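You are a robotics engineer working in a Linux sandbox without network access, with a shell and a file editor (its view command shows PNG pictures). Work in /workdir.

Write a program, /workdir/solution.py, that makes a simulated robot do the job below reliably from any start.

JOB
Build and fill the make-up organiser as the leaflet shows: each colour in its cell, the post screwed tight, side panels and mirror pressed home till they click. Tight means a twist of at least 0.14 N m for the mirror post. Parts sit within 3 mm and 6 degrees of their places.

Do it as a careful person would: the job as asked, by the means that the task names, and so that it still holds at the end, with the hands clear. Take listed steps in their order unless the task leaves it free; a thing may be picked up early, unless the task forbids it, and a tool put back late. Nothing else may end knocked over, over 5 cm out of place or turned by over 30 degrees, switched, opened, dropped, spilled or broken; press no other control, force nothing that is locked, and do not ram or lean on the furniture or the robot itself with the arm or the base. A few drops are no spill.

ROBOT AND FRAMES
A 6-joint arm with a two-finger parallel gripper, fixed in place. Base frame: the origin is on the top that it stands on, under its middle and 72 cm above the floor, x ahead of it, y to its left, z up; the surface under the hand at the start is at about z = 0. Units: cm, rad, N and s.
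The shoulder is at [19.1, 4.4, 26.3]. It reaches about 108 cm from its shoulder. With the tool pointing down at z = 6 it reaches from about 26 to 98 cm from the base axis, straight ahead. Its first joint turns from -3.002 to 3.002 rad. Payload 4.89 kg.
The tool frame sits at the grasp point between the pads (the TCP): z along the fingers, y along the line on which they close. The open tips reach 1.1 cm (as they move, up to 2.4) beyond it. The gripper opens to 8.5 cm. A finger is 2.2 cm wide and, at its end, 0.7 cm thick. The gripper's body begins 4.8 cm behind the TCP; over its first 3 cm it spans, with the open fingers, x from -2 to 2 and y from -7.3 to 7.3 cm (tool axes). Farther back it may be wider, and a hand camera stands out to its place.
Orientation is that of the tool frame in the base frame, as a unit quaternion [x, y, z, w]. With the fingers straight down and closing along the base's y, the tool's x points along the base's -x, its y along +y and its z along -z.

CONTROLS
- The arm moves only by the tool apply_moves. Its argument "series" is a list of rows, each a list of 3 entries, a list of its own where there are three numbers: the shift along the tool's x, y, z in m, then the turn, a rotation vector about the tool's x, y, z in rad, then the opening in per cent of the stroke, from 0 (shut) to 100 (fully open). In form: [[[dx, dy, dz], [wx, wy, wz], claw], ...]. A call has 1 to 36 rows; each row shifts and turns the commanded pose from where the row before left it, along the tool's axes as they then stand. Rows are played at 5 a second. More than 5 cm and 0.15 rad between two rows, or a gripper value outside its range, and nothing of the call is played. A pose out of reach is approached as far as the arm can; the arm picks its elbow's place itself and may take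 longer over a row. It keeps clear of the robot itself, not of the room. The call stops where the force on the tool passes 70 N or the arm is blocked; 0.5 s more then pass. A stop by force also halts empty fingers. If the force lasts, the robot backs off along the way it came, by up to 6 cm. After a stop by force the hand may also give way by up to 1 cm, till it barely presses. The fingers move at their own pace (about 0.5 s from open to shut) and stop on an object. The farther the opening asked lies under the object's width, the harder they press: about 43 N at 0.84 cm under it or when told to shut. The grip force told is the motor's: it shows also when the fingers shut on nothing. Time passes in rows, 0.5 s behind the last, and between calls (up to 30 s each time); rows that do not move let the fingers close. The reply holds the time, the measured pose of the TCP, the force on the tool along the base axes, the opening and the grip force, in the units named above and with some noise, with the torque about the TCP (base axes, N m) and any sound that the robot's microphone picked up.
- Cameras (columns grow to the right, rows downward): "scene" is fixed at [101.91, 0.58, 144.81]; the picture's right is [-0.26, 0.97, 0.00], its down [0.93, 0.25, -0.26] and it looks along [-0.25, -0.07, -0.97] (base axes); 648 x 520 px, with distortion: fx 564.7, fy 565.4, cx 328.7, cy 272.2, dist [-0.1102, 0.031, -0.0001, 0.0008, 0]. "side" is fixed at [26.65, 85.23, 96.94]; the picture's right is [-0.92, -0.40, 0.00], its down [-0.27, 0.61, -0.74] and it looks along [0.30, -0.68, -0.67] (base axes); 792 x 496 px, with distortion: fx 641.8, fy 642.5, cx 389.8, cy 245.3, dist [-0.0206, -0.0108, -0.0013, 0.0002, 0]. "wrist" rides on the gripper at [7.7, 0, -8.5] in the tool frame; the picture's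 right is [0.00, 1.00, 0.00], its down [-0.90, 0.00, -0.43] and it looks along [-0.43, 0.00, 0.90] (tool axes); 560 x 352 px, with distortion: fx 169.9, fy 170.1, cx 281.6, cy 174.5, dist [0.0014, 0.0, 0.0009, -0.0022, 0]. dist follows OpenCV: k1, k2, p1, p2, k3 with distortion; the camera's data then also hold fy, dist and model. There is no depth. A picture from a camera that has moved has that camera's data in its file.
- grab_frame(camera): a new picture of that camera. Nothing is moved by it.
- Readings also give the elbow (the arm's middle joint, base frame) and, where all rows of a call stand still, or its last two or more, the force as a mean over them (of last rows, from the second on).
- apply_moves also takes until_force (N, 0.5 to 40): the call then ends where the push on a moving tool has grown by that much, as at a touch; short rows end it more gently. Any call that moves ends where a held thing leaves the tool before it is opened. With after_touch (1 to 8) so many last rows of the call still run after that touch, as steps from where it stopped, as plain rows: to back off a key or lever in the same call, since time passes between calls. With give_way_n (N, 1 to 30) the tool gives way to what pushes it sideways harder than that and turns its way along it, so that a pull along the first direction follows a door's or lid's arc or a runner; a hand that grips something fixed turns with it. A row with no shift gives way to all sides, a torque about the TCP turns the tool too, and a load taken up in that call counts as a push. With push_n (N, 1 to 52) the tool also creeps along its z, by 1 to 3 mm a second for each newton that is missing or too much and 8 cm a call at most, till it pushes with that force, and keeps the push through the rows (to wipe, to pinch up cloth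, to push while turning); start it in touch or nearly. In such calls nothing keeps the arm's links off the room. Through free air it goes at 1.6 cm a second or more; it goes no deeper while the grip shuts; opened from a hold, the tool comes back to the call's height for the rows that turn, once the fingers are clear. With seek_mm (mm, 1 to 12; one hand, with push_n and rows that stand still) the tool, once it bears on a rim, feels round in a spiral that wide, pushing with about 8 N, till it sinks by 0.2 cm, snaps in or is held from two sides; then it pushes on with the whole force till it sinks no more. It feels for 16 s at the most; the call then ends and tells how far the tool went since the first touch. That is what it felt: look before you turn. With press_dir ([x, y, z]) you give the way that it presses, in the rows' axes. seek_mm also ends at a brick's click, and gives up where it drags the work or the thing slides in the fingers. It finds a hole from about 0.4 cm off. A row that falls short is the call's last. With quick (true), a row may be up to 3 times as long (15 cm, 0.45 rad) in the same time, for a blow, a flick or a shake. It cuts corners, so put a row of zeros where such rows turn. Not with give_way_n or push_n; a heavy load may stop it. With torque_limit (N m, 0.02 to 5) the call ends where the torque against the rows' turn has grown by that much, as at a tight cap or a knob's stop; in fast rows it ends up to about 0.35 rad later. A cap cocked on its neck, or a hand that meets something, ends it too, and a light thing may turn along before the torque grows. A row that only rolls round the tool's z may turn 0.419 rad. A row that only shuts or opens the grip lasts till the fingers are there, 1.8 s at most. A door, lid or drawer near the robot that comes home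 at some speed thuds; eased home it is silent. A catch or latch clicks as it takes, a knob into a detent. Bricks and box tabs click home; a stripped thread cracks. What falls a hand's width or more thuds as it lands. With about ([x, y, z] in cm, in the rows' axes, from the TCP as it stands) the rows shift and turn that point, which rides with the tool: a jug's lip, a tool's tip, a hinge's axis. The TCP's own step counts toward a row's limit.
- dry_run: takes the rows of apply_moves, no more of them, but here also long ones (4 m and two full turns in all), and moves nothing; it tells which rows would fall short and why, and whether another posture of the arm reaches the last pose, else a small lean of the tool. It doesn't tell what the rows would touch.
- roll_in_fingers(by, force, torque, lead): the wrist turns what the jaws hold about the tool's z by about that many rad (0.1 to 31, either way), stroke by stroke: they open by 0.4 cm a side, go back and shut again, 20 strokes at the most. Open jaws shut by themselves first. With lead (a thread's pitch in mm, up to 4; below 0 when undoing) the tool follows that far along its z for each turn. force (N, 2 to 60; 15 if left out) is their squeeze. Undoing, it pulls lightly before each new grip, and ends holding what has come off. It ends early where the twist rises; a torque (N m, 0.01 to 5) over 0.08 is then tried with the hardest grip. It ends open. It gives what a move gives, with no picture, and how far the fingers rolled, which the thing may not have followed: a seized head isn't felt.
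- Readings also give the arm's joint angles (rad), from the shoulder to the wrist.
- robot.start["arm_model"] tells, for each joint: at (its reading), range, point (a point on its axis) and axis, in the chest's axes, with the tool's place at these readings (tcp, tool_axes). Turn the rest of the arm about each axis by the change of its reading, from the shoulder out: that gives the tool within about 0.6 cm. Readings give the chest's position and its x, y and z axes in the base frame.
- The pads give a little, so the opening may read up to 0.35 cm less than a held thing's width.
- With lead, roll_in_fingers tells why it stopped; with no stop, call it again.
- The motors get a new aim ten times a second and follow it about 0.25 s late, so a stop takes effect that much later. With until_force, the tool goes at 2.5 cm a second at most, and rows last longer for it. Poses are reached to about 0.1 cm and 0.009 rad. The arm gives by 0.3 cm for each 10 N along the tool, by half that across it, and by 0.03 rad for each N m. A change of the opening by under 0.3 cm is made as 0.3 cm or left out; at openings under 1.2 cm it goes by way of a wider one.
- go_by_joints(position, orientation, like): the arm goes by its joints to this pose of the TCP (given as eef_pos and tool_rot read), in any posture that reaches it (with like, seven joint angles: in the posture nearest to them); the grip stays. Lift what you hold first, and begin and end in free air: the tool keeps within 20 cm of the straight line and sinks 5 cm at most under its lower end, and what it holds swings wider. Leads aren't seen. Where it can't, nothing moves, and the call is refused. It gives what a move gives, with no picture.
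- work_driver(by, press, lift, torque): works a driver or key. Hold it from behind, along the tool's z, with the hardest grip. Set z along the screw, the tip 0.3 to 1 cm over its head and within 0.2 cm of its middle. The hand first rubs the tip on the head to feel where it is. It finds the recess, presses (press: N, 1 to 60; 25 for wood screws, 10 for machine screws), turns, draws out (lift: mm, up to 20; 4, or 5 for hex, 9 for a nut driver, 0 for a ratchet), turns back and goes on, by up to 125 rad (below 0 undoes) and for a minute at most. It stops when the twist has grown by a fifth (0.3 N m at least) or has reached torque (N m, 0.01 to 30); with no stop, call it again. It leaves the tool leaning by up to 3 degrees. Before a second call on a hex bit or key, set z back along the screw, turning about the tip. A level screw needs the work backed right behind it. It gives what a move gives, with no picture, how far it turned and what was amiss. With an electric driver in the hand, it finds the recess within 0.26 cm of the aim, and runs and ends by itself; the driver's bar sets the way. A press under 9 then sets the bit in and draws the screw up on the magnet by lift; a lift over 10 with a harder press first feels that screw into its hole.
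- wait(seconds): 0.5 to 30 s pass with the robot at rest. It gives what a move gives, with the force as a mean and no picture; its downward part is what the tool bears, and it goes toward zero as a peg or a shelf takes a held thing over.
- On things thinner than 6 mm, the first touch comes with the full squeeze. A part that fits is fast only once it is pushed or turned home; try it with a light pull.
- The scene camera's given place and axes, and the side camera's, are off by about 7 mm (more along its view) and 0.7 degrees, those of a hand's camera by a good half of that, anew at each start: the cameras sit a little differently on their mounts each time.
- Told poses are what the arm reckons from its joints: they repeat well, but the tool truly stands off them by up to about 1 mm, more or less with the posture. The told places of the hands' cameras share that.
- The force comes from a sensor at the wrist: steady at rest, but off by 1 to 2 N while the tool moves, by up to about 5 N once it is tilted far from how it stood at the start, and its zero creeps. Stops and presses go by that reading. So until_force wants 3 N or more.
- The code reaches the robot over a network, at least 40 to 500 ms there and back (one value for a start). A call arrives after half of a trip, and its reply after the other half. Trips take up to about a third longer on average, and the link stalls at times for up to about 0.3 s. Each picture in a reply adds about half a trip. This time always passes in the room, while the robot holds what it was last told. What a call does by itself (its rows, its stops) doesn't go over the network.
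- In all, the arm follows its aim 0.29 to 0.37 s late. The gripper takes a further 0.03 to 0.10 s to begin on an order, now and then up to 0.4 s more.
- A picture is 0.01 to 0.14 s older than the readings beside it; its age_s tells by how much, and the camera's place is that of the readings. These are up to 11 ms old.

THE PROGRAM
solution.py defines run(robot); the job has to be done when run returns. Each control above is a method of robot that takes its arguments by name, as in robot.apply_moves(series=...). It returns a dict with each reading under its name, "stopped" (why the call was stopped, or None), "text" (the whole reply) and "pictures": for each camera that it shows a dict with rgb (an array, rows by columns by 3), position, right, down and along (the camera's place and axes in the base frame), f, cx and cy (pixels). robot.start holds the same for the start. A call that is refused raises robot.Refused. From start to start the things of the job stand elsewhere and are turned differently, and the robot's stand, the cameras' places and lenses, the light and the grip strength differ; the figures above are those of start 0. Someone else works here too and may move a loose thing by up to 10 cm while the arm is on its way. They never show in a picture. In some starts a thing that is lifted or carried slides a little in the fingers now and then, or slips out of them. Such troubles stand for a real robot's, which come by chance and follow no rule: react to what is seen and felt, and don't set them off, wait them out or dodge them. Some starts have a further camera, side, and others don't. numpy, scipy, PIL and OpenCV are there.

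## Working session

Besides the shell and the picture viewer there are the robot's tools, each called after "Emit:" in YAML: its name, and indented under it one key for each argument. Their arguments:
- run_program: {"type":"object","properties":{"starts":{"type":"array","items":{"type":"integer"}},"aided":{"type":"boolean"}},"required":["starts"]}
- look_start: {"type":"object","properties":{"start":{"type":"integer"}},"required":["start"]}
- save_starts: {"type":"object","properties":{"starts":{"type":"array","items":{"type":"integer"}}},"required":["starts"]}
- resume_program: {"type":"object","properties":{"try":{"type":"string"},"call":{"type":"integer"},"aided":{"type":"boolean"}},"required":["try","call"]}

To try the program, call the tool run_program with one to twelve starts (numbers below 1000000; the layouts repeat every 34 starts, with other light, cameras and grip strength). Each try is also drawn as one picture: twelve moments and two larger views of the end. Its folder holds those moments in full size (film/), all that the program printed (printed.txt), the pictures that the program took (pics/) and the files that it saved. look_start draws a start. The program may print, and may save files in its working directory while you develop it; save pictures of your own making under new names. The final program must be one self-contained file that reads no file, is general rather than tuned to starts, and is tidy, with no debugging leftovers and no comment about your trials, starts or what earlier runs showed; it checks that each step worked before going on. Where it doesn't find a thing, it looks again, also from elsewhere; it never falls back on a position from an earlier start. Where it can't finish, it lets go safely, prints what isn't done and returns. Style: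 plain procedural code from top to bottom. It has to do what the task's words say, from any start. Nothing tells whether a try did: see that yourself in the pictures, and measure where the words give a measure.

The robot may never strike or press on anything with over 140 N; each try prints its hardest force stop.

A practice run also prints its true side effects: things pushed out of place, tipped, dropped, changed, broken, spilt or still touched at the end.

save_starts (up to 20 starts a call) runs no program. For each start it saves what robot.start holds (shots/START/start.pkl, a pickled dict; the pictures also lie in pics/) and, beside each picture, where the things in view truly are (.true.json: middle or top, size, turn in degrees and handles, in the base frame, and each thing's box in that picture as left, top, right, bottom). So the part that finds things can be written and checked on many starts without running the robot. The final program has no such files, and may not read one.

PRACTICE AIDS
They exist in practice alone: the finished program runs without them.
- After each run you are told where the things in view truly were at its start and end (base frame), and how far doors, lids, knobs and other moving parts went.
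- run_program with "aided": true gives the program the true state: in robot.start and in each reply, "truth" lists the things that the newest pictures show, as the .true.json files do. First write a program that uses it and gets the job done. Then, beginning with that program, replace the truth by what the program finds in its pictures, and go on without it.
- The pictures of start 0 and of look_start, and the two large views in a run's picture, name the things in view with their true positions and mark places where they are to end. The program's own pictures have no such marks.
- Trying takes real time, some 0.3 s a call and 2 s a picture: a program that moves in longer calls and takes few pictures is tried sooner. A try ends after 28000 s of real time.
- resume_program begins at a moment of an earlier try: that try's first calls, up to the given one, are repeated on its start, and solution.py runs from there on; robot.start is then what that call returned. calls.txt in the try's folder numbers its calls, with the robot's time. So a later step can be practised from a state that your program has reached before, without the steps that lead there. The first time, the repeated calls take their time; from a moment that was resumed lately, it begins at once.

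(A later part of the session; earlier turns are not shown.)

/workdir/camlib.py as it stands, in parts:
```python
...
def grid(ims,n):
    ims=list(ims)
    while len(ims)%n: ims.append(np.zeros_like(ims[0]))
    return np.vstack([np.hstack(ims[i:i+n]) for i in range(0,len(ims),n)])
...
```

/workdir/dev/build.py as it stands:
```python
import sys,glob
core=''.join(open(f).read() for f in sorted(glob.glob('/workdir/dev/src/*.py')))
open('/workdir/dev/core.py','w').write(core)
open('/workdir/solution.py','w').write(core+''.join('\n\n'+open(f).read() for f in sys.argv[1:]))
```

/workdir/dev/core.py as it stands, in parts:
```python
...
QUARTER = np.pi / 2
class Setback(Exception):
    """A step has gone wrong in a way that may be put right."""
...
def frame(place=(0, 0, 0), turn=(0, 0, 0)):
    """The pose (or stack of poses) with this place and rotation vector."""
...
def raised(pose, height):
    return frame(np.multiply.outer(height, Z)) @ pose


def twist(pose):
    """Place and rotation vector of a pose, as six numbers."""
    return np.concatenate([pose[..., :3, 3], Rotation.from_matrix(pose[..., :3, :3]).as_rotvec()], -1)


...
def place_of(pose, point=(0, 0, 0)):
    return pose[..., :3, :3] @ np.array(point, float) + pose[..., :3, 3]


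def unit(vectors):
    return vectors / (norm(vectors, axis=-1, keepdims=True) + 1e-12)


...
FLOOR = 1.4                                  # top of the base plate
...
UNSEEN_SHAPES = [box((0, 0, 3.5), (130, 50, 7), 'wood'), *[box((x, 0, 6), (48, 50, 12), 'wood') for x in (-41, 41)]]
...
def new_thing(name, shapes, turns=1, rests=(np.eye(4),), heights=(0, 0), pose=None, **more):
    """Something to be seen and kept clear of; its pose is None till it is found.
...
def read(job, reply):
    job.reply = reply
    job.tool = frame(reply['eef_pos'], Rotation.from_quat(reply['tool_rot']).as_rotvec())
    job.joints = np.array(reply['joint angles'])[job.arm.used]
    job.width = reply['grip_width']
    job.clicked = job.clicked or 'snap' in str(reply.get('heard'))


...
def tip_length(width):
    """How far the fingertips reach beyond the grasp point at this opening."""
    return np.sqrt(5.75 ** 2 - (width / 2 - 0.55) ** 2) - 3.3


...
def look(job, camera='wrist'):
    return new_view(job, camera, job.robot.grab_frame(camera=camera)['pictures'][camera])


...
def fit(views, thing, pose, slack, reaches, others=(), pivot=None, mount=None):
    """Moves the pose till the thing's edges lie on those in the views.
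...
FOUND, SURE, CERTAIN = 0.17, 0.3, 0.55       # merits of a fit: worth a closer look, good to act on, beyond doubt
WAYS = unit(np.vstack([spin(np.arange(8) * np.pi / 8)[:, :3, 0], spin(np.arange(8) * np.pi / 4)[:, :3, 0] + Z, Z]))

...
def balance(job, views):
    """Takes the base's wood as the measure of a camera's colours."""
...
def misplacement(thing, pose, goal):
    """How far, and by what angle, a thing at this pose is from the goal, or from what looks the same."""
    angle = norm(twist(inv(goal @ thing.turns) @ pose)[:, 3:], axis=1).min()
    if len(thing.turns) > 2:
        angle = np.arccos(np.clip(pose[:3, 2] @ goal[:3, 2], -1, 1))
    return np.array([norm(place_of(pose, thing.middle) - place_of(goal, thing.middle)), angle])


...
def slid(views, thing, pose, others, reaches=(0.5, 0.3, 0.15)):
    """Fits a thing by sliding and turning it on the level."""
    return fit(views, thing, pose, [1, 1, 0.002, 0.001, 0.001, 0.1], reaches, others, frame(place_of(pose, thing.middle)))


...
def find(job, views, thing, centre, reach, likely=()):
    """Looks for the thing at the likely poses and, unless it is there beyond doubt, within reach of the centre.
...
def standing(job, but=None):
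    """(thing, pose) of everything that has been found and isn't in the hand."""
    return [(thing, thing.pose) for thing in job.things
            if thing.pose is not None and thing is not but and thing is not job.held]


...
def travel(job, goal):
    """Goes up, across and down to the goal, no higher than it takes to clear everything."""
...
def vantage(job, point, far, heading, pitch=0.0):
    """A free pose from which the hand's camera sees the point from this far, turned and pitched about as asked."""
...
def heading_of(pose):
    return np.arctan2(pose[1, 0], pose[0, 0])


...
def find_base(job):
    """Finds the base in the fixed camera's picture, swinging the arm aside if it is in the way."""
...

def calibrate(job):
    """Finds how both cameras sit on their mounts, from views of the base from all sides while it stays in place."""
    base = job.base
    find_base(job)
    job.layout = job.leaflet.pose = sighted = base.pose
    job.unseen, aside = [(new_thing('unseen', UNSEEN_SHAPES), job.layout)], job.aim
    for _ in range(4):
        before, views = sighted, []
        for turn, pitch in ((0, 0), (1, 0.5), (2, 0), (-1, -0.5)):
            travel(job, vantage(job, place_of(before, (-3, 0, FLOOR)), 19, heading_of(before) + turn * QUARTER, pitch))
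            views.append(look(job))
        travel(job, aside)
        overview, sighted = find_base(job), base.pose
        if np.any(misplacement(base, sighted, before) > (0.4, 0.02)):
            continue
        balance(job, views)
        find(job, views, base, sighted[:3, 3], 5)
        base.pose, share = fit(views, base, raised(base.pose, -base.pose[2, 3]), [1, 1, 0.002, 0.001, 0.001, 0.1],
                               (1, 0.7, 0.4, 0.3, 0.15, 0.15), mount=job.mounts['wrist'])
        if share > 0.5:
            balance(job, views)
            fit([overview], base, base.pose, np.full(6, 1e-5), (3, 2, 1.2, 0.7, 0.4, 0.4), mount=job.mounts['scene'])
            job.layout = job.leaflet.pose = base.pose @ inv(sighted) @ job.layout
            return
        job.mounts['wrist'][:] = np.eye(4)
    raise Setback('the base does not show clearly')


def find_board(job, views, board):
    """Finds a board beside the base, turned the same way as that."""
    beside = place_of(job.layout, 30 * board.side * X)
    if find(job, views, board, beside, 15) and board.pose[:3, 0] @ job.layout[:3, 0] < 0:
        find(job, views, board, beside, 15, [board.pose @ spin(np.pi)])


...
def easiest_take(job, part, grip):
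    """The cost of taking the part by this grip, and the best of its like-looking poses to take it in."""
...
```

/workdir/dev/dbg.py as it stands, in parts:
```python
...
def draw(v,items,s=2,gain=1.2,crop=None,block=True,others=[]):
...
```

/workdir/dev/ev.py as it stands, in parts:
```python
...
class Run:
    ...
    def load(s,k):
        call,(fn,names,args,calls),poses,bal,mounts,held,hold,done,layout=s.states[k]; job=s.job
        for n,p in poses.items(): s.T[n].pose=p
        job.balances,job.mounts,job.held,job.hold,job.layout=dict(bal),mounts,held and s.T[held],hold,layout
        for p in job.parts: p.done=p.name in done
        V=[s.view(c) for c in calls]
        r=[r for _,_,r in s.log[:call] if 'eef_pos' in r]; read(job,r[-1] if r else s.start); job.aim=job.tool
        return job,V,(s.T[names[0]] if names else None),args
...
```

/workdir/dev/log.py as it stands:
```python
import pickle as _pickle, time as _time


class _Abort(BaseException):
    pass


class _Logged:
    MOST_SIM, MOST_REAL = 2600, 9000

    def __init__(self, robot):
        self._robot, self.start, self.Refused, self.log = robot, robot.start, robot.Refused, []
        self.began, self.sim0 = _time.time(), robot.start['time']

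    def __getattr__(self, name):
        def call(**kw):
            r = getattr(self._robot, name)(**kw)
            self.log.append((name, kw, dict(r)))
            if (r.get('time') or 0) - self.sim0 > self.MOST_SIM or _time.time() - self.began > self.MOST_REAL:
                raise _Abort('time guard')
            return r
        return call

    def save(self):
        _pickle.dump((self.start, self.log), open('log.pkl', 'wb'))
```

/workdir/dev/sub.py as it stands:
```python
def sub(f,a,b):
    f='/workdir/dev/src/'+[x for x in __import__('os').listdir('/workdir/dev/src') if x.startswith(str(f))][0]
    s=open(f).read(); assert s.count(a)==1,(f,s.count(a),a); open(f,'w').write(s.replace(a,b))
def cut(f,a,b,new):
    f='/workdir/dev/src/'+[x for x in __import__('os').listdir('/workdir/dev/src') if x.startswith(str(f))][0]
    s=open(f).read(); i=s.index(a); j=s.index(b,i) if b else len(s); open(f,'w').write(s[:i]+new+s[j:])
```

View /tmp/a.png

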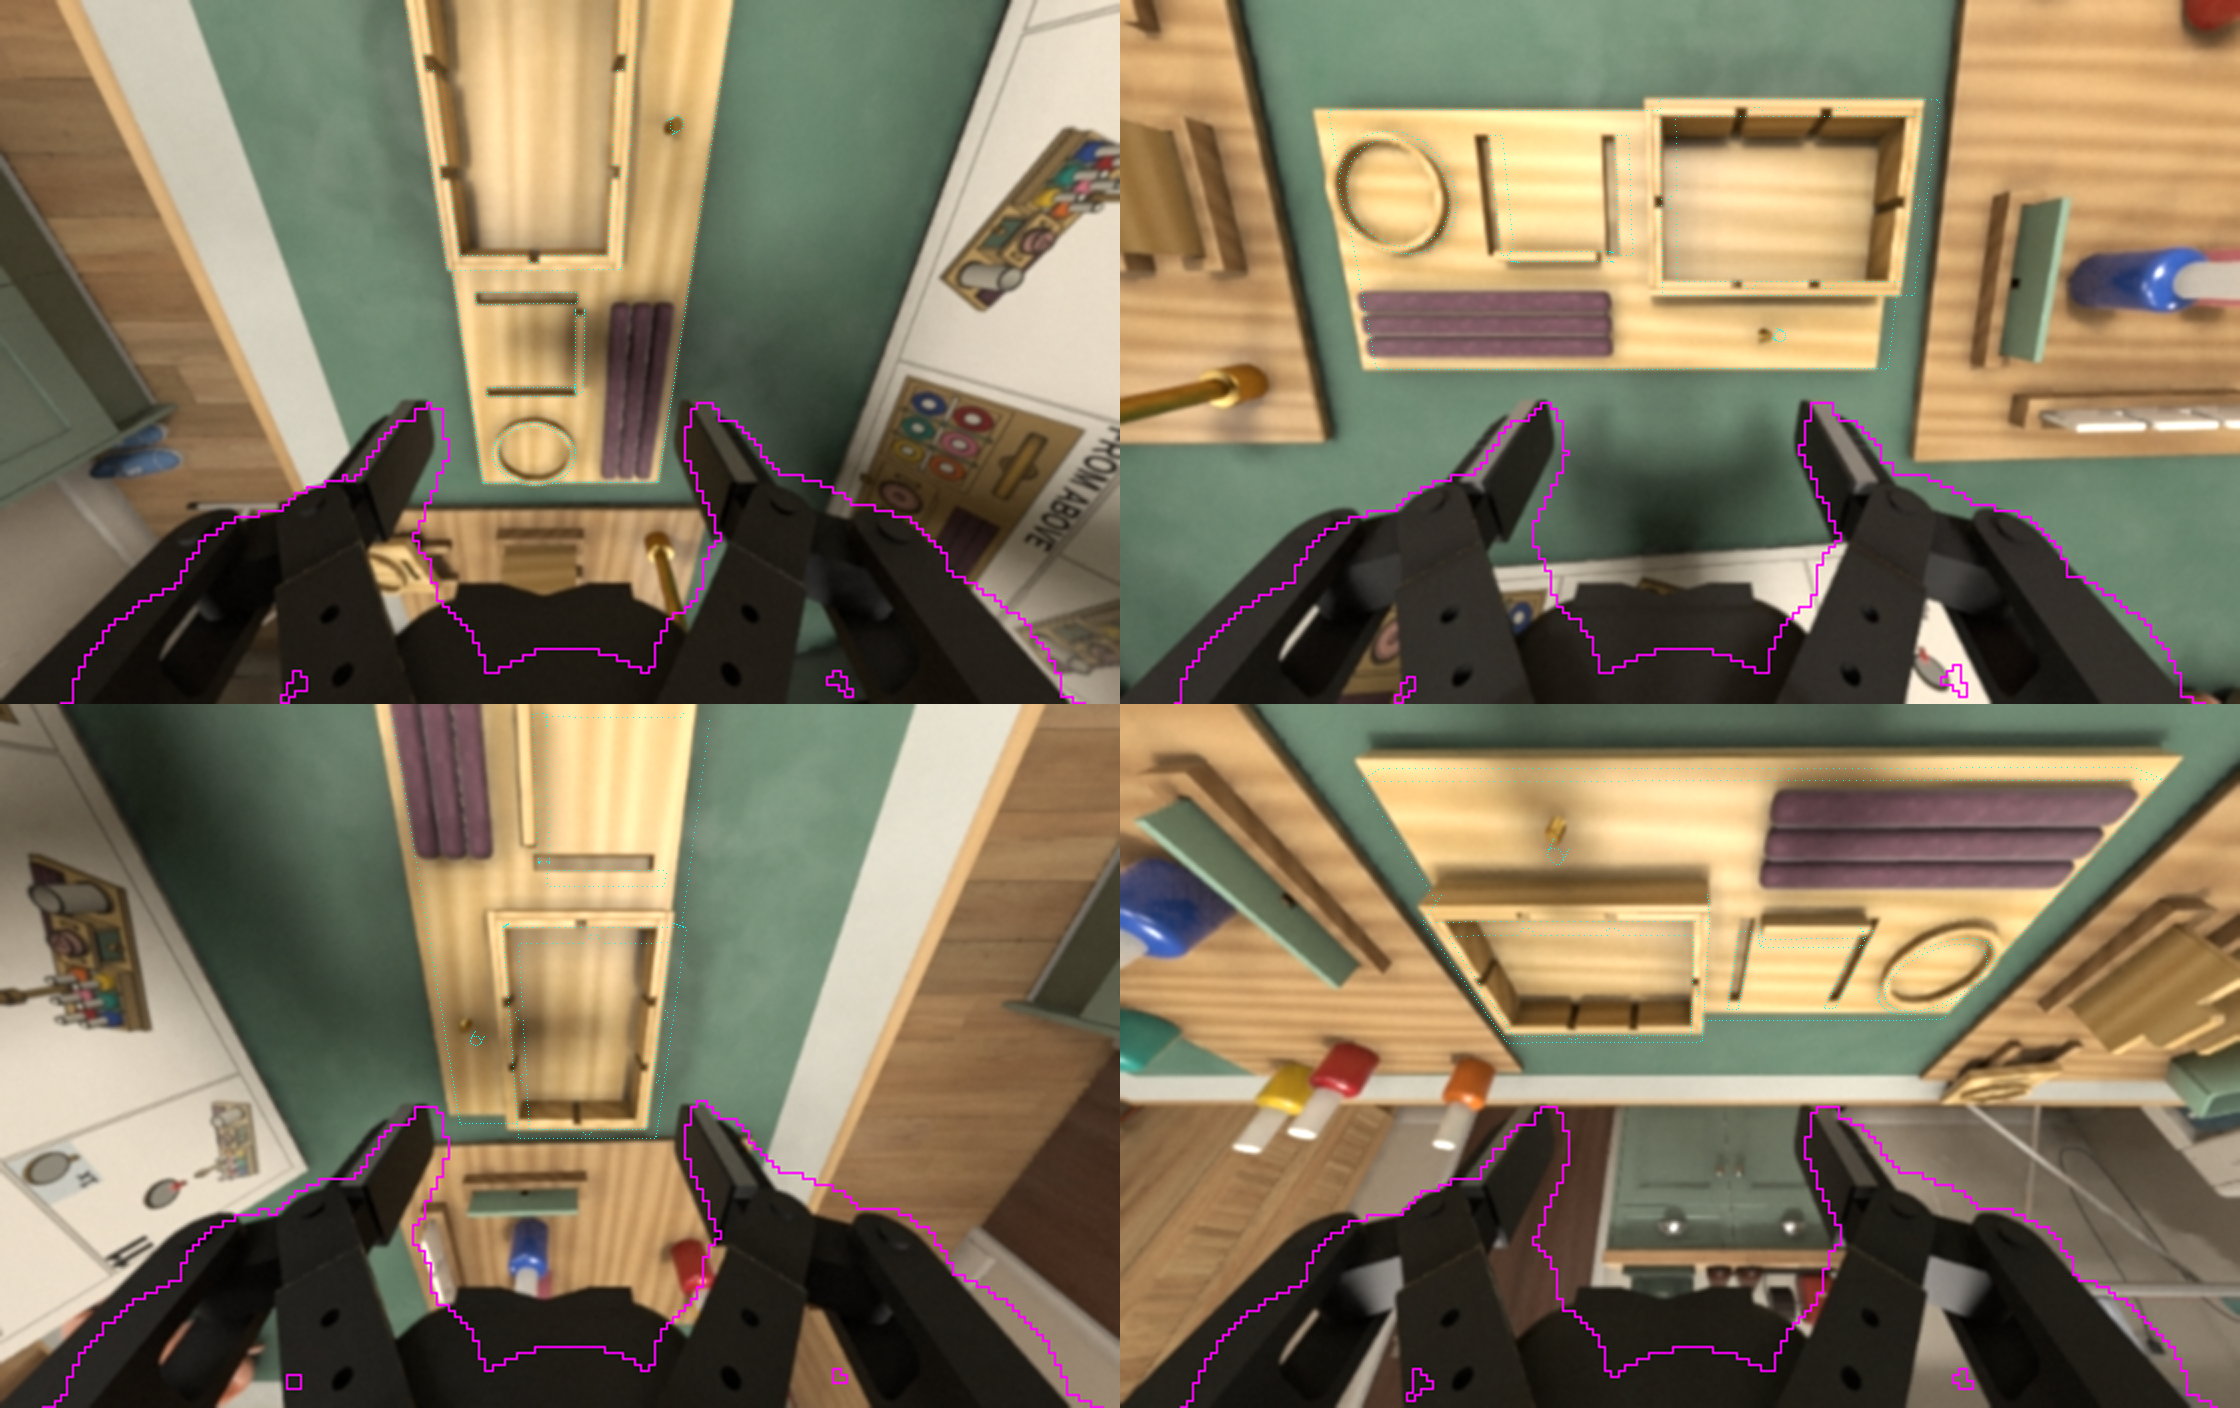

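```bash
cd /workdir/dev; cat > c1.py <<'E'
from ev import *
import os
def old(job,views,sighted):
    base=job.base
    balance(job, views)
    find(job, views, base, sighted[:3, 3], 5)
    base.pose, share = fit(views, base, raised(base.pose, -base.pose[2, 3]), [1, 1, 0.002, 0.001, 0.001, 0.1],(1, 0.7, 0.4, 0.3, 0.15, 0.15), mount=job.mounts['wrist'])
    return share
def new(job,views,sighted):
    base,mount,poses=job.base,job.mounts['wrist'],[]
    balance(job, views)
    for view in views:
        find(job,[view],base,sighted[:3,3],4)
        poses.append(base.pose)
    middle=np.mean(poses,axis=0)[:3,3]
    mount[:3,3]=np.mean([(middle-pose[:3,3])@view.told[:3,:3] for view,pose in zip(views,poses)],axis=0)
    for view in views: view.pose=view.told@mount
    base.pose, share = fit(views, base, frame(middle*(1,1,0),np.mean(twist(np.array(poses)@inv(sighted))[:,3:],axis=0))@frame(turn=twist(sighted)[3:]), [1, 1, 0.002, 0.001, 0.001, 0.1],(0.7, 0.4, 0.3, 0.15, 0.15), mount=mount)
    return share
def multi(job,views,sighted):
    base,mount,out=job.base,job.mounts['wrist'],[]
    balance(job, views)
    for guess in frame(0.5*np.array([0*X,X,-X,Y,-Y])):
        mount[:]=guess
        for view in views: view.pose=view.told@mount
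        find(job,views,base,sighted[:3,3],4)
        pose, share = fit(views, base, raised(base.pose, -base.pose[2, 3]), [1, 1, 0.002, 0.001, 0.001, 0.1],(1, 0.7, 0.4, 0.3, 0.15, 0.15), mount=mount)
        out.append((share,pose,mount.copy()))
        if share>.75: break
    share,base.pose,mount[:]=max(out,key=lambda t:t[0])
    for view in views: view.pose=view.told@mount
    return share
rng=np.random.default_rng(int(sys.argv[1]))
for d in sorted(glob.glob('/workdir/runs/01[46]_start*'))[int(sys.argv[1])%2::2]:
    if not os.path.exists(d+'/log.pkl'): continue
    r,n=map(int,d.split('/')[-1].split('_start')); R=Run(r,n)
    k=[i for i,s in enumerate(R.states) if s[1][0]=='find' and s[1][1]==['base'] and len(s[1][3])==4][-1]
    job,V,p,args=R.load(k); sighted=job.base.pose; bal=dict(job.balances); told=[v.told for v in V]
    ref=None; line_=''
    for trial in range(3):
        e=np.eye(4) if trial==0 else inv(refm)@frame(rng.normal(size=3)*.35,rng.normal(size=3)*.006)
        for f in (multi,new,old):
            job.mounts['wrist']=np.eye(4); job.base.pose=sighted; job.balances=dict(bal)
            for v,t in zip(V,told): v.told=v.pose=t@(np.eye(4) if trial==0 else refm@frame(ee[:3],ee[3:]))
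            t0=time.time(); sh=f(job,V,sighted)
            if ref is None: ref,refm=job.base.pose,job.mounts['wrist'].copy(); line_+='%s mount %s '%(d[-11:],twist(refm)[:3].round(2))
            per=min(fit([v],job.base,job.base.pose,np.full(6,1e-4),[0])[1] for v in V)
            line_+=' %s%.2f/%.2f'%(f.__name__[0],sh,per)+('!' if norm((job.base.pose-ref)[:3,3])>.08 else ' ')
        ee=np.r_[rng.normal(size=3)*.35,rng.normal(size=3)*.006]; line_+=' |'
    print(line_,flush=True)
E
(OMP_NUM_THREADS=1 timeout 560 python c1.py 0 > /tmp/c0.txt &  OMP_NUM_THREADS=1 timeout 560 python c1.py 1 > /tmp/c1.txt; wait); cat /tmp/c0.txt /tmp/c1.txt
```

```text
014_start17 mount [ 0.16 -0.13 -0.16]  m0.86/0.74  n0.86/0.74  o0.86/0.74  | m0.86/0.74  n0.86/0.74  o0.86/0.74  | m0.86/0.74  n0.86/0.74  o0.46/0.25! |
014_start30 mount [ 0.07  0.51 -0.55]  m0.87/0.76  n0.87/0.76  o0.87/0.76  | m0.87/0.76  n0.87/0.76  o0.87/0.76  | m0.87/0.76  n0.87/0.76  o0.62/0.29! |
014_start41 mount [0.03 0.48 0.08]  m0.86/0.83  n0.86/0.83  o0.86/0.83  | m0.86/0.83  n0.86/0.83  o0.86/0.83  | m0.86/0.83  n0.86/0.83  o0.86/0.83  |
014_start50 mount [ 0.01 -0.25 -0.52]  m0.87/0.77  n0.87/0.77  o0.87/0.77  | m0.87/0.77  n0.87/0.77  o0.87/0.77  | m0.87/0.77  n0.87/0.77  o0.87/0.77  |
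014_start60 mount [0.02 0.08 0.67]  m0.88/0.84  n0.88/0.84  o0.88/0.84  | m0.88/0.84  n0.50/0.24! o0.88/0.84  | m0.88/0.84  n0.88/0.84  o0.88/0.84  |
014_start66 mount [0.11 0.13 0.56]  m0.88/0.82  n0.88/0.82  o0.88/0.82  | m0.88/0.82  n0.88/0.82  o0.88/0.82  | m0.88/0.82  n0.88/0.82  o0.88/0.82  |
016_start10 mount [0.02 0.35 0.48]  m0.86/0.82  n0.86/0.82  o0.86/0.82  | m0.86/0.82  n0.86/0.82  o0.86/0.82  | m0.86/0.82  n0.86/0.82  o0.86/0.82  |
016_start13 mount [0.07 0.05 0.11]  m0.85/0.77  n0.85/0.77  o0.85/0.77  | m0.85/0.77  n0.85/0.77  o0.85/0.77  | m0.85/0.77  n0.85/0.77  o0.85/0.77  |
016_start15 mount [ 0.13 -0.04  0.55]  m0.86/0.73  n0.86/0.73  o0.86/0.73  | m0.87/0.73  n0.86/0.73  o0.87/0.73  | m0.86/0.73  n0.86/0.73  o0.86/0.73  |
016_start19 mount [ 0.06 -0.08 -1.09]  m0.83/0.71  n0.83/0.71  o0.83/0.71  | m0.83/0.71  n0.83/0.71  o0.44/0.24! | m0.83/0.71  n0.47/0.41  o0.49/0.42  |
/016_start4 mount [-0.14 -0.02  0.07]  m0.83/0.69  n0.83/0.69  o0.83/0.69  | m0.83/0.69  n0.83/0.69  o0.56/0.23! | m0.83/0.69  n0.83/0.69  o0.83/0.69  |
/014_start3 mount [ 0.22 -0.05 -0.5 ]  m0.81/0.71  n0.81/0.71  o0.81/0.71  | m0.81/0.72  n0.81/0.71  o0.81/0.72  | m0.81/0.71  n0.81/0.71  o0.81/0.71  |
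014_start35 mount [-0.12  0.16 -1.06]  m0.86/0.72  n0.54/0.41! o0.86/0.72  | m0.48/0.28! n0.49/0.23! o0.29/0.12! | m0.86/0.72  n0.27/0.15! o0.86/0.72  |
014_start46 mount [ 0.02 -0.13  0.91]  m0.87/0.76  n0.85/0.76  o0.87/0.76  | m0.87/0.76  n0.87/0.76  o0.87/0.76  | m0.87/0.76  n0.87/0.76  o0.87/0.76  |
014_start56 mount [ 0.24 -0.46  0.18]  m0.85/0.74  n0.85/0.74  o0.85/0.74  | m0.85/0.74  n0.85/0.74  o0.85/0.74  | m0.85/0.74  n0.85/0.74  o0.85/0.74  |
014_start61 mount [-0.07  0.32  0.42]  m0.84/0.78  n0.84/0.78  o0.84/0.78  | m0.48/0.26! n0.84/0.78  o0.32/0.19! | m0.84/0.78  n0.84/0.78  o0.84/0.78  |
014_start67 mount [-0.01 -0.08 -0.94]  m0.88/0.78  n0.88/0.78  o0.88/0.78  | m0.88/0.78  n0.88/0.78  o0.88/0.78  | m0.88/0.78  n0.88/0.78  o0.88/0.78  |
016_start11 mount [ 0.26  0.02 -1.11]  m0.85/0.75  n0.47/0.29  o0.85/0.75  | m0.86/0.75  n0.85/0.75  o0.86/0.75  | m0.86/0.75  n0.86/0.75  o0.52/0.27! |
016_start14 mount [0.42 0.08 0.4 ]  m0.87/0.82  n0.38/0.28! o0.87/0.82  | m0.87/0.82  n0.87/0.82  o0.87/0.82  | m0.87/0.82  n0.87/0.82  o0.87/0.82  |
016_start18 mount [0.34 0.37 0.  ]  m0.85/0.82  n0.85/0.82  o0.51/0.28! | m0.85/0.82  n0.85/0.82  o0.85/0.82  | m0.85/0.82  n0.41/0.21! o0.85/0.82  |
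/016_start2 mount [0.18 0.42 0.09]  m0.83/0.73  n0.83/0.73  o0.83/0.73  | m0.79/0.80  n0.83/0.73  o0.39/0.26! | m0.83/0.73  n0.83/0.73  o0.83/0.73  |
/016_start5 mount [ 0.36 -0.21  0.28]  m0.86/0.73  n0.86/0.73  o0.86/0.73  | m0.86/0.73  n0.85/0.73  o0.86/0.73  | m0.86/0.73  n0.86/0.73  o0.50/0.12! |
/016_start8 mount [ 0.21 -0.22  0.13]  m0.88/0.76  n0.88/0.76  o0.88/0.76  | m0.88/0.76  n0.88/0.76  o0.88/0.76  | m0.88/0.76  n0.88/0.75  o0.56/0.30! |
```

```bash
cd /workdir/dev; cat sub.py q8.py; cat > t.py <<'E'
from sub import *
cut('60','def calibrate(job):','def find_board(','''def fit_mount(job, views, centre):
    """Fits the base and the hand camera's mount together, from one guess at the mount after another."""
    base, mount, fits = job.base, job.mounts['wrist'], []
    for guess in frame(job.dice.normal(size=(16, 3)) * (0.3, 0.3, 0.6)):
        mount[:] = guess
        for view in views:
            view.pose = view.told @ mount
        find(job, views, base, centre, 4)
        pose, share = fit(views, base, raised(base.pose, -base.pose[2, 3]), LEVEL, (1, 0.7, 0.4, 0.3, 0.15, 0.15),
                          mount=mount)
        fits.append((share, pose, mount.copy()))
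        if share > 0.8:
            break
    share, base.pose, mount[:] = max(fits, key=lambda trial: trial[0])
    for view in views:
        view.pose = view.told @ mount
    return share > 0.62


def calibrate(job):
    """Finds how both cameras sit on their mounts, from views of the base from all sides while it stays in place."""
    base = job.base
    find_base(job)
    job.layout = job.leaflet.pose = sighted = base.pose
    job.unseen, aside = [(new_thing('unseen', UNSEEN_SHAPES), job.layout)], job.aim
    for _ in range(4):
        before, views = sighted, []
        for turn, pitch in ((0, 0), (1, 0.5), (2, 0), (-1, -0.5)):
            travel(job, vantage(job, place_of(before, (-3, 0, FLOOR)), 19, heading_of(before) + turn * QUARTER, pitch))
            views.append(look(job))
        travel(job, aside)
        overview, sighted = find_base(job), base.pose
        if np.any(misplacement(base, sighted, before) > (0.4, 0.02)):
            continue
        balance(job, views)
        if fit_mount(job, views, sighted[:3, 3]):
            balance(job, views)
            error = base.pose @ inv(sighted)
            job.layout = job.leaflet.pose = error @ job.layout
            overview.pose = error @ overview.told
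            job.mounts['scene'] = inv(overview.told) @ overview.pose
            fit([overview], base, base.pose, np.full(6, 1e-5), (0.7, 0.4, 0.4), mount=job.mounts['scene'])
            return
    raise Setback('the base does not show clearly')


''')
sub('45',"return fit(views, thing, pose, [1, 1, 0.002, 0.001, 0.001, 0.1], reaches, others,","return fit(views, thing, pose, LEVEL, reaches, others,")
sub('45',"WAYS = unit(","LEVEL = (1, 1, 0.002, 0.001, 0.001, 0.1)      # the slack of a thing that only slides and turns on the level\nWAYS = unit(")
E
python t.py; python build.py log.py trace.py; grep -l "slipped" ../runs/01[346]_*/trace.txt | while read f; do echo $f; grep -B1 -A4 "slipped" $f | grep -E "DROP|slipped|find" | cut -c1-110 | head -14; done 2>/dev/null | head -150
```

```text
def sub(f,a,b):
    f='/workdir/dev/src/'+[x for x in __import__('os').listdir('/workdir/dev/src') if x.startswith(str(f))][0]
    s=open(f).read(); assert s.count(a)==1,(f,s.count(a),a); open(f,'w').write(s.replace(a,b))
def cut(f,a,b,new):
    f='/workdir/dev/src/'+[x for x in __import__('os').listdir('/workdir/dev/src') if x.startswith(str(f))][0]
    s=open(f).read(); i=s.index(a); j=s.index(b,i) if b else len(s); open(f,'w').write(s[:i]+new+s[j:])
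from ev import *
for run,n in [tuple(map(int,a.split(':'))) for a in sys.argv[1:]]:
    R=Run(run,n); L=open('/workdir/runs/%03d_start%d/trace.txt'%(run,n)).read().split('\n')
    drops=[int(l.split()[0]) for l in L if 'DROP' in l]
    for l in L:
        if 'slipped' in l and int(l.split()[0])-3 not in drops:
            c=int(l.split()[0]); t=max(int(x.split()[0]) for x in L if 'took True' in x and int(x.split()[0])<=c)
            print('==',n,c,[s[1][1] for s in R.states if s[0]<=c and s[1][0]=='plan'][-1])
            for i in range(t-1,c+1):
                nm,kw,r=R.log[i]
                if 'eef_pos' in r: print('  ',i+1,r['time'],len(kw['series']),r['eef_pos'],r['grip_width'],r['finger_force'],(r['stopped'] or '')[:50],r.get('heard'))
            print('  ',[x[11:90] for x in L if ' find ' in x and int(x.split()[0])>c][:2])
../runs/014_start41/trace.txt
  46   172 !! advance it slipped out of the fingers
  51   182  find long divider 0.63 [2.46 0.  ] [-29.     7.36   0.84]  1s
  55   191  find long divider 0.68 [0.06 0.  ] [-28.98   7.42   0.84]  1s
../runs/016_start10/trace.txt
 177   372 DROP right side panel [23.29 -3.04  5.71]
 180   375 !! travel it slipped out of the fingers
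 185   382  find right side panel 0.59 [4.83 0.01] [23.35 -2.96  0.88]  5s
 194   408 !! travel it slipped out of the fingers
 199   415  find right side panel 0.61 [10.9   1.48] [20.07 -3.35  1.25] up 0.09 2s
 246   508 DROP top panel [ 9.78 -7.33  9.47]
 249   512 !! travel it slipped out of the fingers
 254   520  find top panel 0.61 [9.56 0.56] [ 10.93 -10.93   0.74] up 0.99 3s
 386   748 !! travel it slipped out of the fingers
 390   756  find blue bottle 0.08  [-18.99  -8.85  11.81]  5s
 394   770  find blue bottle 0.11  [-19.01  -8.85  11.81]  6s
../runs/016_start11/trace.txt
 161   332 DROP top panel [10.76 -8.74  8.73]
 164   335 !! travel it slipped out of the fingers
 169   344  find top panel 0.60 [7.83 0.13] [10.69 -8.89  0.89] up 0.97 2s
 201   407 DROP drawer [ 20.53 -17.45   5.79]
 204   411 !! travel it slipped out of the fingers
 209   420  find drawer 0.41 [5.46 0.11] [ 19.24 -18.43   0.73] up 0.98 6s
 213   432  find drawer 0.45 [0.09 0.01] [ 19.15 -18.42   0.68] up 0.98 5s
 510   969 DROP mirror post [1.86 4.52 7.43]
 513   973 !! travel it slipped out of the fingers
 517   980  find mirror post 0.64 [5.18 0.  ] [1.85 4.6  2.3 ]  2s
../runs/016_start13/trace.txt
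 203   434 DROP drawer [  6.75 -12.6    7.42]
 206   438 !! travel it slipped out of the fingers
 211   448  find drawer 0.38 [7.9  0.38] [  7.51 -15.31  -0.  ]  7s
 270   573 DROP pink bottle [-11.42  -0.17  11.67]
 273   577 !! travel it slipped out of the fingers
 277   586  find pink bottle 0.33 [10.31  1.11] [-9.35  0.58  4.63] up 0.44 6s
 440   899 DROP ring dish [35.74 -7.27 11.17]
 443   903 !! travel it slipped out of the fingers
 448   911  find ring dish 0.62 [10.32  0.01] [35.73 -7.29  0.85]  2s
 453   918  find ring dish 0.55 [0.05 0.  ] [35.68 -7.31  0.85]  3s
../runs/016_start14/trace.txt
  88   197 DROP right short divider [-21.54   1.     5.11]
  91   201 !! travel it slipped out of the fingers
  96   207  find right short divider 0.50 [4.31 0.01] [-21.57   0.88   0.86]  6s
 195   390 DROP drawer [  3.39 -11.71   8.07]
 198   394 !! travel it slipped out of the fingers
 204   404  find drawer 0.50 [8.46 1.63] [  0.54 -12.1    2.79] up -0.01 7s
 482   930 !! advance it slipped out of the fingers
 487   937  find mirror post 0.56 [2.45 0.01] [22.04  7.39  0.93]  1s
 496   958 DROP mirror post [15.16  6.24  5.11]
 499   961 !! travel it slipped out of the fingers
 504   970  find mirror post 0.52 [10.85  1.46] [16.43  6.34  1.27] up 0.11 6s
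../runs/016_start15/trace.txt
 132   261 DROP right side panel [ 9.85 -3.12  7.63]
 135   264 !! travel it slipped out of the fingers
 140   271  find right side panel 0.62 [10.76  2.  ] [13.   -6.23  2.58] up -0.34 4s
../runs/016_start19/trace.txt
 114   257 DROP left side panel [21.46 -2.51  5.39]
 117   260 !! travel it slipped out of the fingers
 122   268  find left side panel 0.44 [4.52 0.01] [21.51 -2.42  0.87]  6s
 209   413 DROP top panel [ 6.24 -4.81  9.51]
 212   416 !! travel it slipped out of the fingers
 217   424  find top panel 0.45 [11.43  3.1 ] [  4.91 -11.12   1.4 ] up -1.00 6s
 495   916 DROP mirror post [18.42  6.63  3.97]
 498   920 !! travel it slipped out of the fingers
 503   926  find mirror post 0.34 [11.62  1.57] [17.81  9.63  1.15] up 0.00 6s
../runs/016_start2/trace.txt
 134   270 DROP right side panel [22.74 -2.53  5.87]
 137   273 !! travel it slipped out of the fingers
 142   281  find right side panel 0.28 [4.92 1.63] [22.44  0.61  4.01] up -0.06 5s
 146   292  find right side panel 0.36 [0.3  1.63] [22.78 -2.35  0.92]  5s
 357   658 !! travel it slipped out of the fingers
 361   668  find yellow bottle 0.39 [14.77  1.56] [-28.12  -5.34   2.32] up 0.00 5s
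 365   683  find yellow bottle 0.38 [0.02 0.  ] [-28.12  -5.32   2.32] up 0.00 4s
 415   774 DROP ring dish [10.54 -3.85 11.9 ]
 418   777 !! travel it slipped out of the fingers
 423   785  find ring dish 0.66 [3.28 0.01] [10.6  -3.97  8.61]  2s
 455   837 DROP mirror post [-1.81  4.61  7.44]
 458   841 !! travel it slipped out of the fingers
 462   846  find mirror post 0.63 [6.04 0.  ] [-1.77  4.5   1.4 ]  3s
../runs/016_start4/trace.txt
 122   262 DROP left side panel [17.87 -3.    5.86]
 125   265 !! travel it slipped out of the fingers
 130   274  find left side panel 0.39 [5.88 0.  ] [17.84 -3.   -0.01]  6s
 214   415 DROP top panel [11.76 -9.78  8.52]
 217   419 !! travel it slipped out of the fingers
 222   427  find top panel 0.46 [8.64 0.18] [ 11.38 -11.11  -0.02]  5s
 232   452 !! travel it slipped out of the fingers
 237   460  find top panel 0.68 [10.93  0.18] [ 11.5  -11.6   -0.02]  3s
 270   525 !! travel it slipped out of the fingers
 275   532  find drawer 0.34 [6.6  0.48] [ 17.33 -15.3    0.66] up 0.98 6s
 449   830 !! travel it slipped out of the fingers
 453   840  find yellow bottle 0.41 [14.13  1.57] [-17.59  -8.21   1.52] up -0.00 6s
 529   978 DROP mirror post [11.6   5.56  5.81]
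 532   981 !! travel it slipped out of the fingers
../runs/016_start5/trace.txt
 157   320 DROP top panel [ 15.97 -13.96   7.77]
 160   324 !! travel it slipped out of the fingers
 165   331  find top panel 0.73 [7.26 0.07] [ 15.97 -13.89   0.51] up 0.99 2s
 366   704 DROP yellow bottle [-24.06  -7.95   6.07]
 369   708 !! travel it slipped out of the fingers
 374   715  find yellow bottle 0.80 [5.16 0.  ] [-24.13  -7.97   0.89]  2s
 452   848 DROP mirror post [-8.12  4.69  8.03]
 455   852 !! travel it slipped out of the fingers
 459   860  find mirror post 0.43 [6.33 0.02] [-7.97  4.59  1.69]  9s
../runs/016_start8/trace.txt
  31   109 DROP long divider [-8.1  -1.91  8.04]
  34   114 !! travel it slipped out of the fingers
  39   123  find long divider 0.64 [6.89 1.59] [-9.03 -0.32  2.69] up -0.01 2s
 210   506 DROP top panel [ 12.28 -12.62   8.23]
 213   511 !! travel it slipped out of the fingers
 218   521  find top panel 0.69 [8.26 0.28] [ 12.28 -12.77  -0.03]  2s
 351   810 DROP blue bottle [-23.8  -15.79   8.58]
 354   814 !! travel it slipped out of the fingers
 359   825  find blue bottle 0.75 [7.79 0.  ] [-23.81 -15.82   0.8 ]  2s
 363   832  find blue bottle 0.70 [0.07 0.  ] [-23.86 -15.76   0.8 ]  1s
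```

```bash
cd /workdir/dev; grep -H -E " base (True|False)|find base" ../runs/01[2346]_*/trace.txt | grep -v start18 | python -c "
import sys,re
for l in sys.stdin:
    m=re.search(r'\[([^\]]*)\]',l); v=[float(x) for x in m.group(1).split()] if m else [9]
    if max(map(abs,v[:2]))>0.7 or 'False' in l: print(l.strip()[8:130])
" | head -30; echo; grep -H -E "MISSING|does not show where" ../runs/01[346]_*/trace.txt | grep -v start18 | cut -c9-100
```

```text
013_start34/trace.txt:  12    28  find base 0.22 [1.32 0.  ] [-0. -0.  0.]  2s
013_start9/trace.txt:  12    25  find base 0.35 [1.34 0.  ] [ 0.  0. -0.]  2s
014_start3/trace.txt:  12    27  find base 0.25 [0.73 0.01] [ 0. -0. -0.]  4s
014_start35/trace.txt:  12    29  find base 0.21 [1.66 0.  ] [-0. -0.  0.]  4s
014_start41/trace.txt:  12    31  find base 0.24 [0.91 0.  ] [-0.  0.  0.]  4s
014_start41/trace.txt:  23    67  find base 0.57 [0.92 0.03] [ 0.  0. -0.]  1s
014_start41/trace.txt:  23    67  find base 0.25 [1.55 0.  ] [-0.  0. -0.]  4s
014_start46/trace.txt:  12    31  find base 0.31 [1.83 0.01] [0. 0. 0.]  4s
014_start60/trace.txt:  12    26  find base 0.28 [0.83 0.01] [-0.  0.  0.]  3s
014_start61/trace.txt:  12    29  find base 0.27 [0.93 0.01] [-0.  0. -0.]  4s
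014_start66/trace.txt:   1     0  find base 0.13    1s
014_start66/trace.txt:  15    37  find base 0.28 [0.96 0.01] [0. 0. 0.]  4s
016_start10/trace.txt:  12    26  find base 0.19 [1.55 0.05] [0. 0. 0.]  3s
016_start15/trace.txt:  12    26  find base 0.36 [1.76 0.02] [ 0.  0. -0.]  4s
016_start19/trace.txt:  12    28  find base 0.22 [0.76 0.01] [ 0.  0. -0.]  4s
016_start2/trace.txt:  12    28  find base 0.17 [2.07 0.03] [ 0.  0. -0.]  4s
016_start4/trace.txt:  12    26  find base 0.33 [0.93 0.02] [ 0.  0. -0.]  4s
016_start5/trace.txt:  12    28  find base 0.32 [1.37 0.03] [-0. -0.  0.]  4s
016_start8/trace.txt:  12    30  find base 0.38 [1.39 0.01] [-0.  0.  0.]  4s

013_start9/trace.txt: 201   391 !! take it does not show where it was
```

```bash
cd /workdir/dev; cat > n1.py <<'E'
from ev import *
import core
CASES=[(16,4),(16,19),(16,15),(16,18),(16,10)]
def cases():
    for r,n in CASES:
        R=Run(r,n); L=open('/workdir/runs/%03d_start%d/trace.txt'%(r,n)).read().split('\n')
        cs=[int(l.split()[0]) for l in L if 'no way to take' in l]
        k=[i for i,s in enumerate(R.states) if s[0]==cs[-1] and s[1][0]=='plan'][-1]
        kv=[i for i in range(k) if R.states[i][1][0]=='find'][-1]
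        V=R.load(kv)[1]; job,_,p,_=R.load(k); yield n,job,V,p
if __name__=='__main__':
    ims=[]
    for n,job,V,p in cases():
        q=inv(job.base.pose)@p.pose
        print(n,p.name,place_of(q,p.middle),q[2,:3],q[:3,2],'robot',place_of(inv(job.base.pose)))
        ok=[(round(easiest_take(job,p,g)[0],2),g) for g in p.grips]; ok=[(c,g) for c,g in ok if c<9]
        print('  takes',len(ok),[(c,place_of(g.pose,tip_length(g.width)*Z).round(1).tolist(),g.pose[:3,2].round(1).tolist()) for c,g in sorted(ok,key=lambda t:t[0])[:4]])
        ims+=[draw(v,[(p,p.pose)],s=3,crop=440,block=False,others=standing(job,p)) for v in V[:2]]
    save('/tmp/a.png',grid(ims,4))
E
python n1.py
```

```text
4 mirror post [11.19  12.103  1.211] [-0.     1.     0.001] [-0.015  1.     0.001] robot [52.203 32.553  0.047]
  takes 6 [(np.float64(0.07), [-0.5, 0.0, 8.7], [-1.0, 0.0, 0.3]), (np.float64(0.07), [-0.4, 0.0, 5.6], [-1.0, 0.0, 0.3]), (np.float64(0.11), [0.5, 0.0, 8.7], [1.0, 0.0, 0.3]), (np.float64(0.33), [-0.3, 0.0, 5.7], [-0.9, 0.0, 0.5])]
19 mirror post [14.398 13.786  1.151] [ 0.002  1.    -0.   ] [-0.643  0.766 -0.   ] robot [52.238 37.374 -0.146]
  takes 8 [(np.float64(0.34), [-0.3, 0.0, 5.7], [-0.9, 0.0, 0.5]), (np.float64(0.35), [0.3, 0.0, 5.7], [0.9, 0.0, 0.5]), (np.float64(0.37), [-0.4, 0.0, 5.5], [-1.0, 0.0, -0.0]), (np.float64(0.37), [0.4, 0.0, 5.5], [1.0, 0.0, 0.0])]
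15 right side panel [15.463 -5.094  1.533] [ 0.239  0.911 -0.337] [ 0.859  0.385 -0.337] robot [52.087 37.982 -0.064]
  takes 56 [(np.float64(0.37), [-0.0, -0.4, 1.5], [-0.0, -1.0, 0.3]), (np.float64(0.37), [0.0, 0.4, 1.5], [0.0, 1.0, 0.3]), (np.float64(0.39), [0.0, 0.4, 3.3], [-0.0, -0.9, 0.5]), (np.float64(0.39), [-0.0, -0.4, 3.3], [0.0, 0.9, 0.5])]
18 long divider [-10.06  -11.652  -0.077] [-0.005 -1.    -0.008] [ 0.006  1.    -0.008] robot [51.238 33.107 -0.058]
  takes 0 []
10 left side panel [ 18.656 -12.632   0.59 ] [ 0.001  0.954 -0.299] [ 0.954  0.003 -0.299] robot [51.99  32.739 -0.073]
  takes 0 []
```

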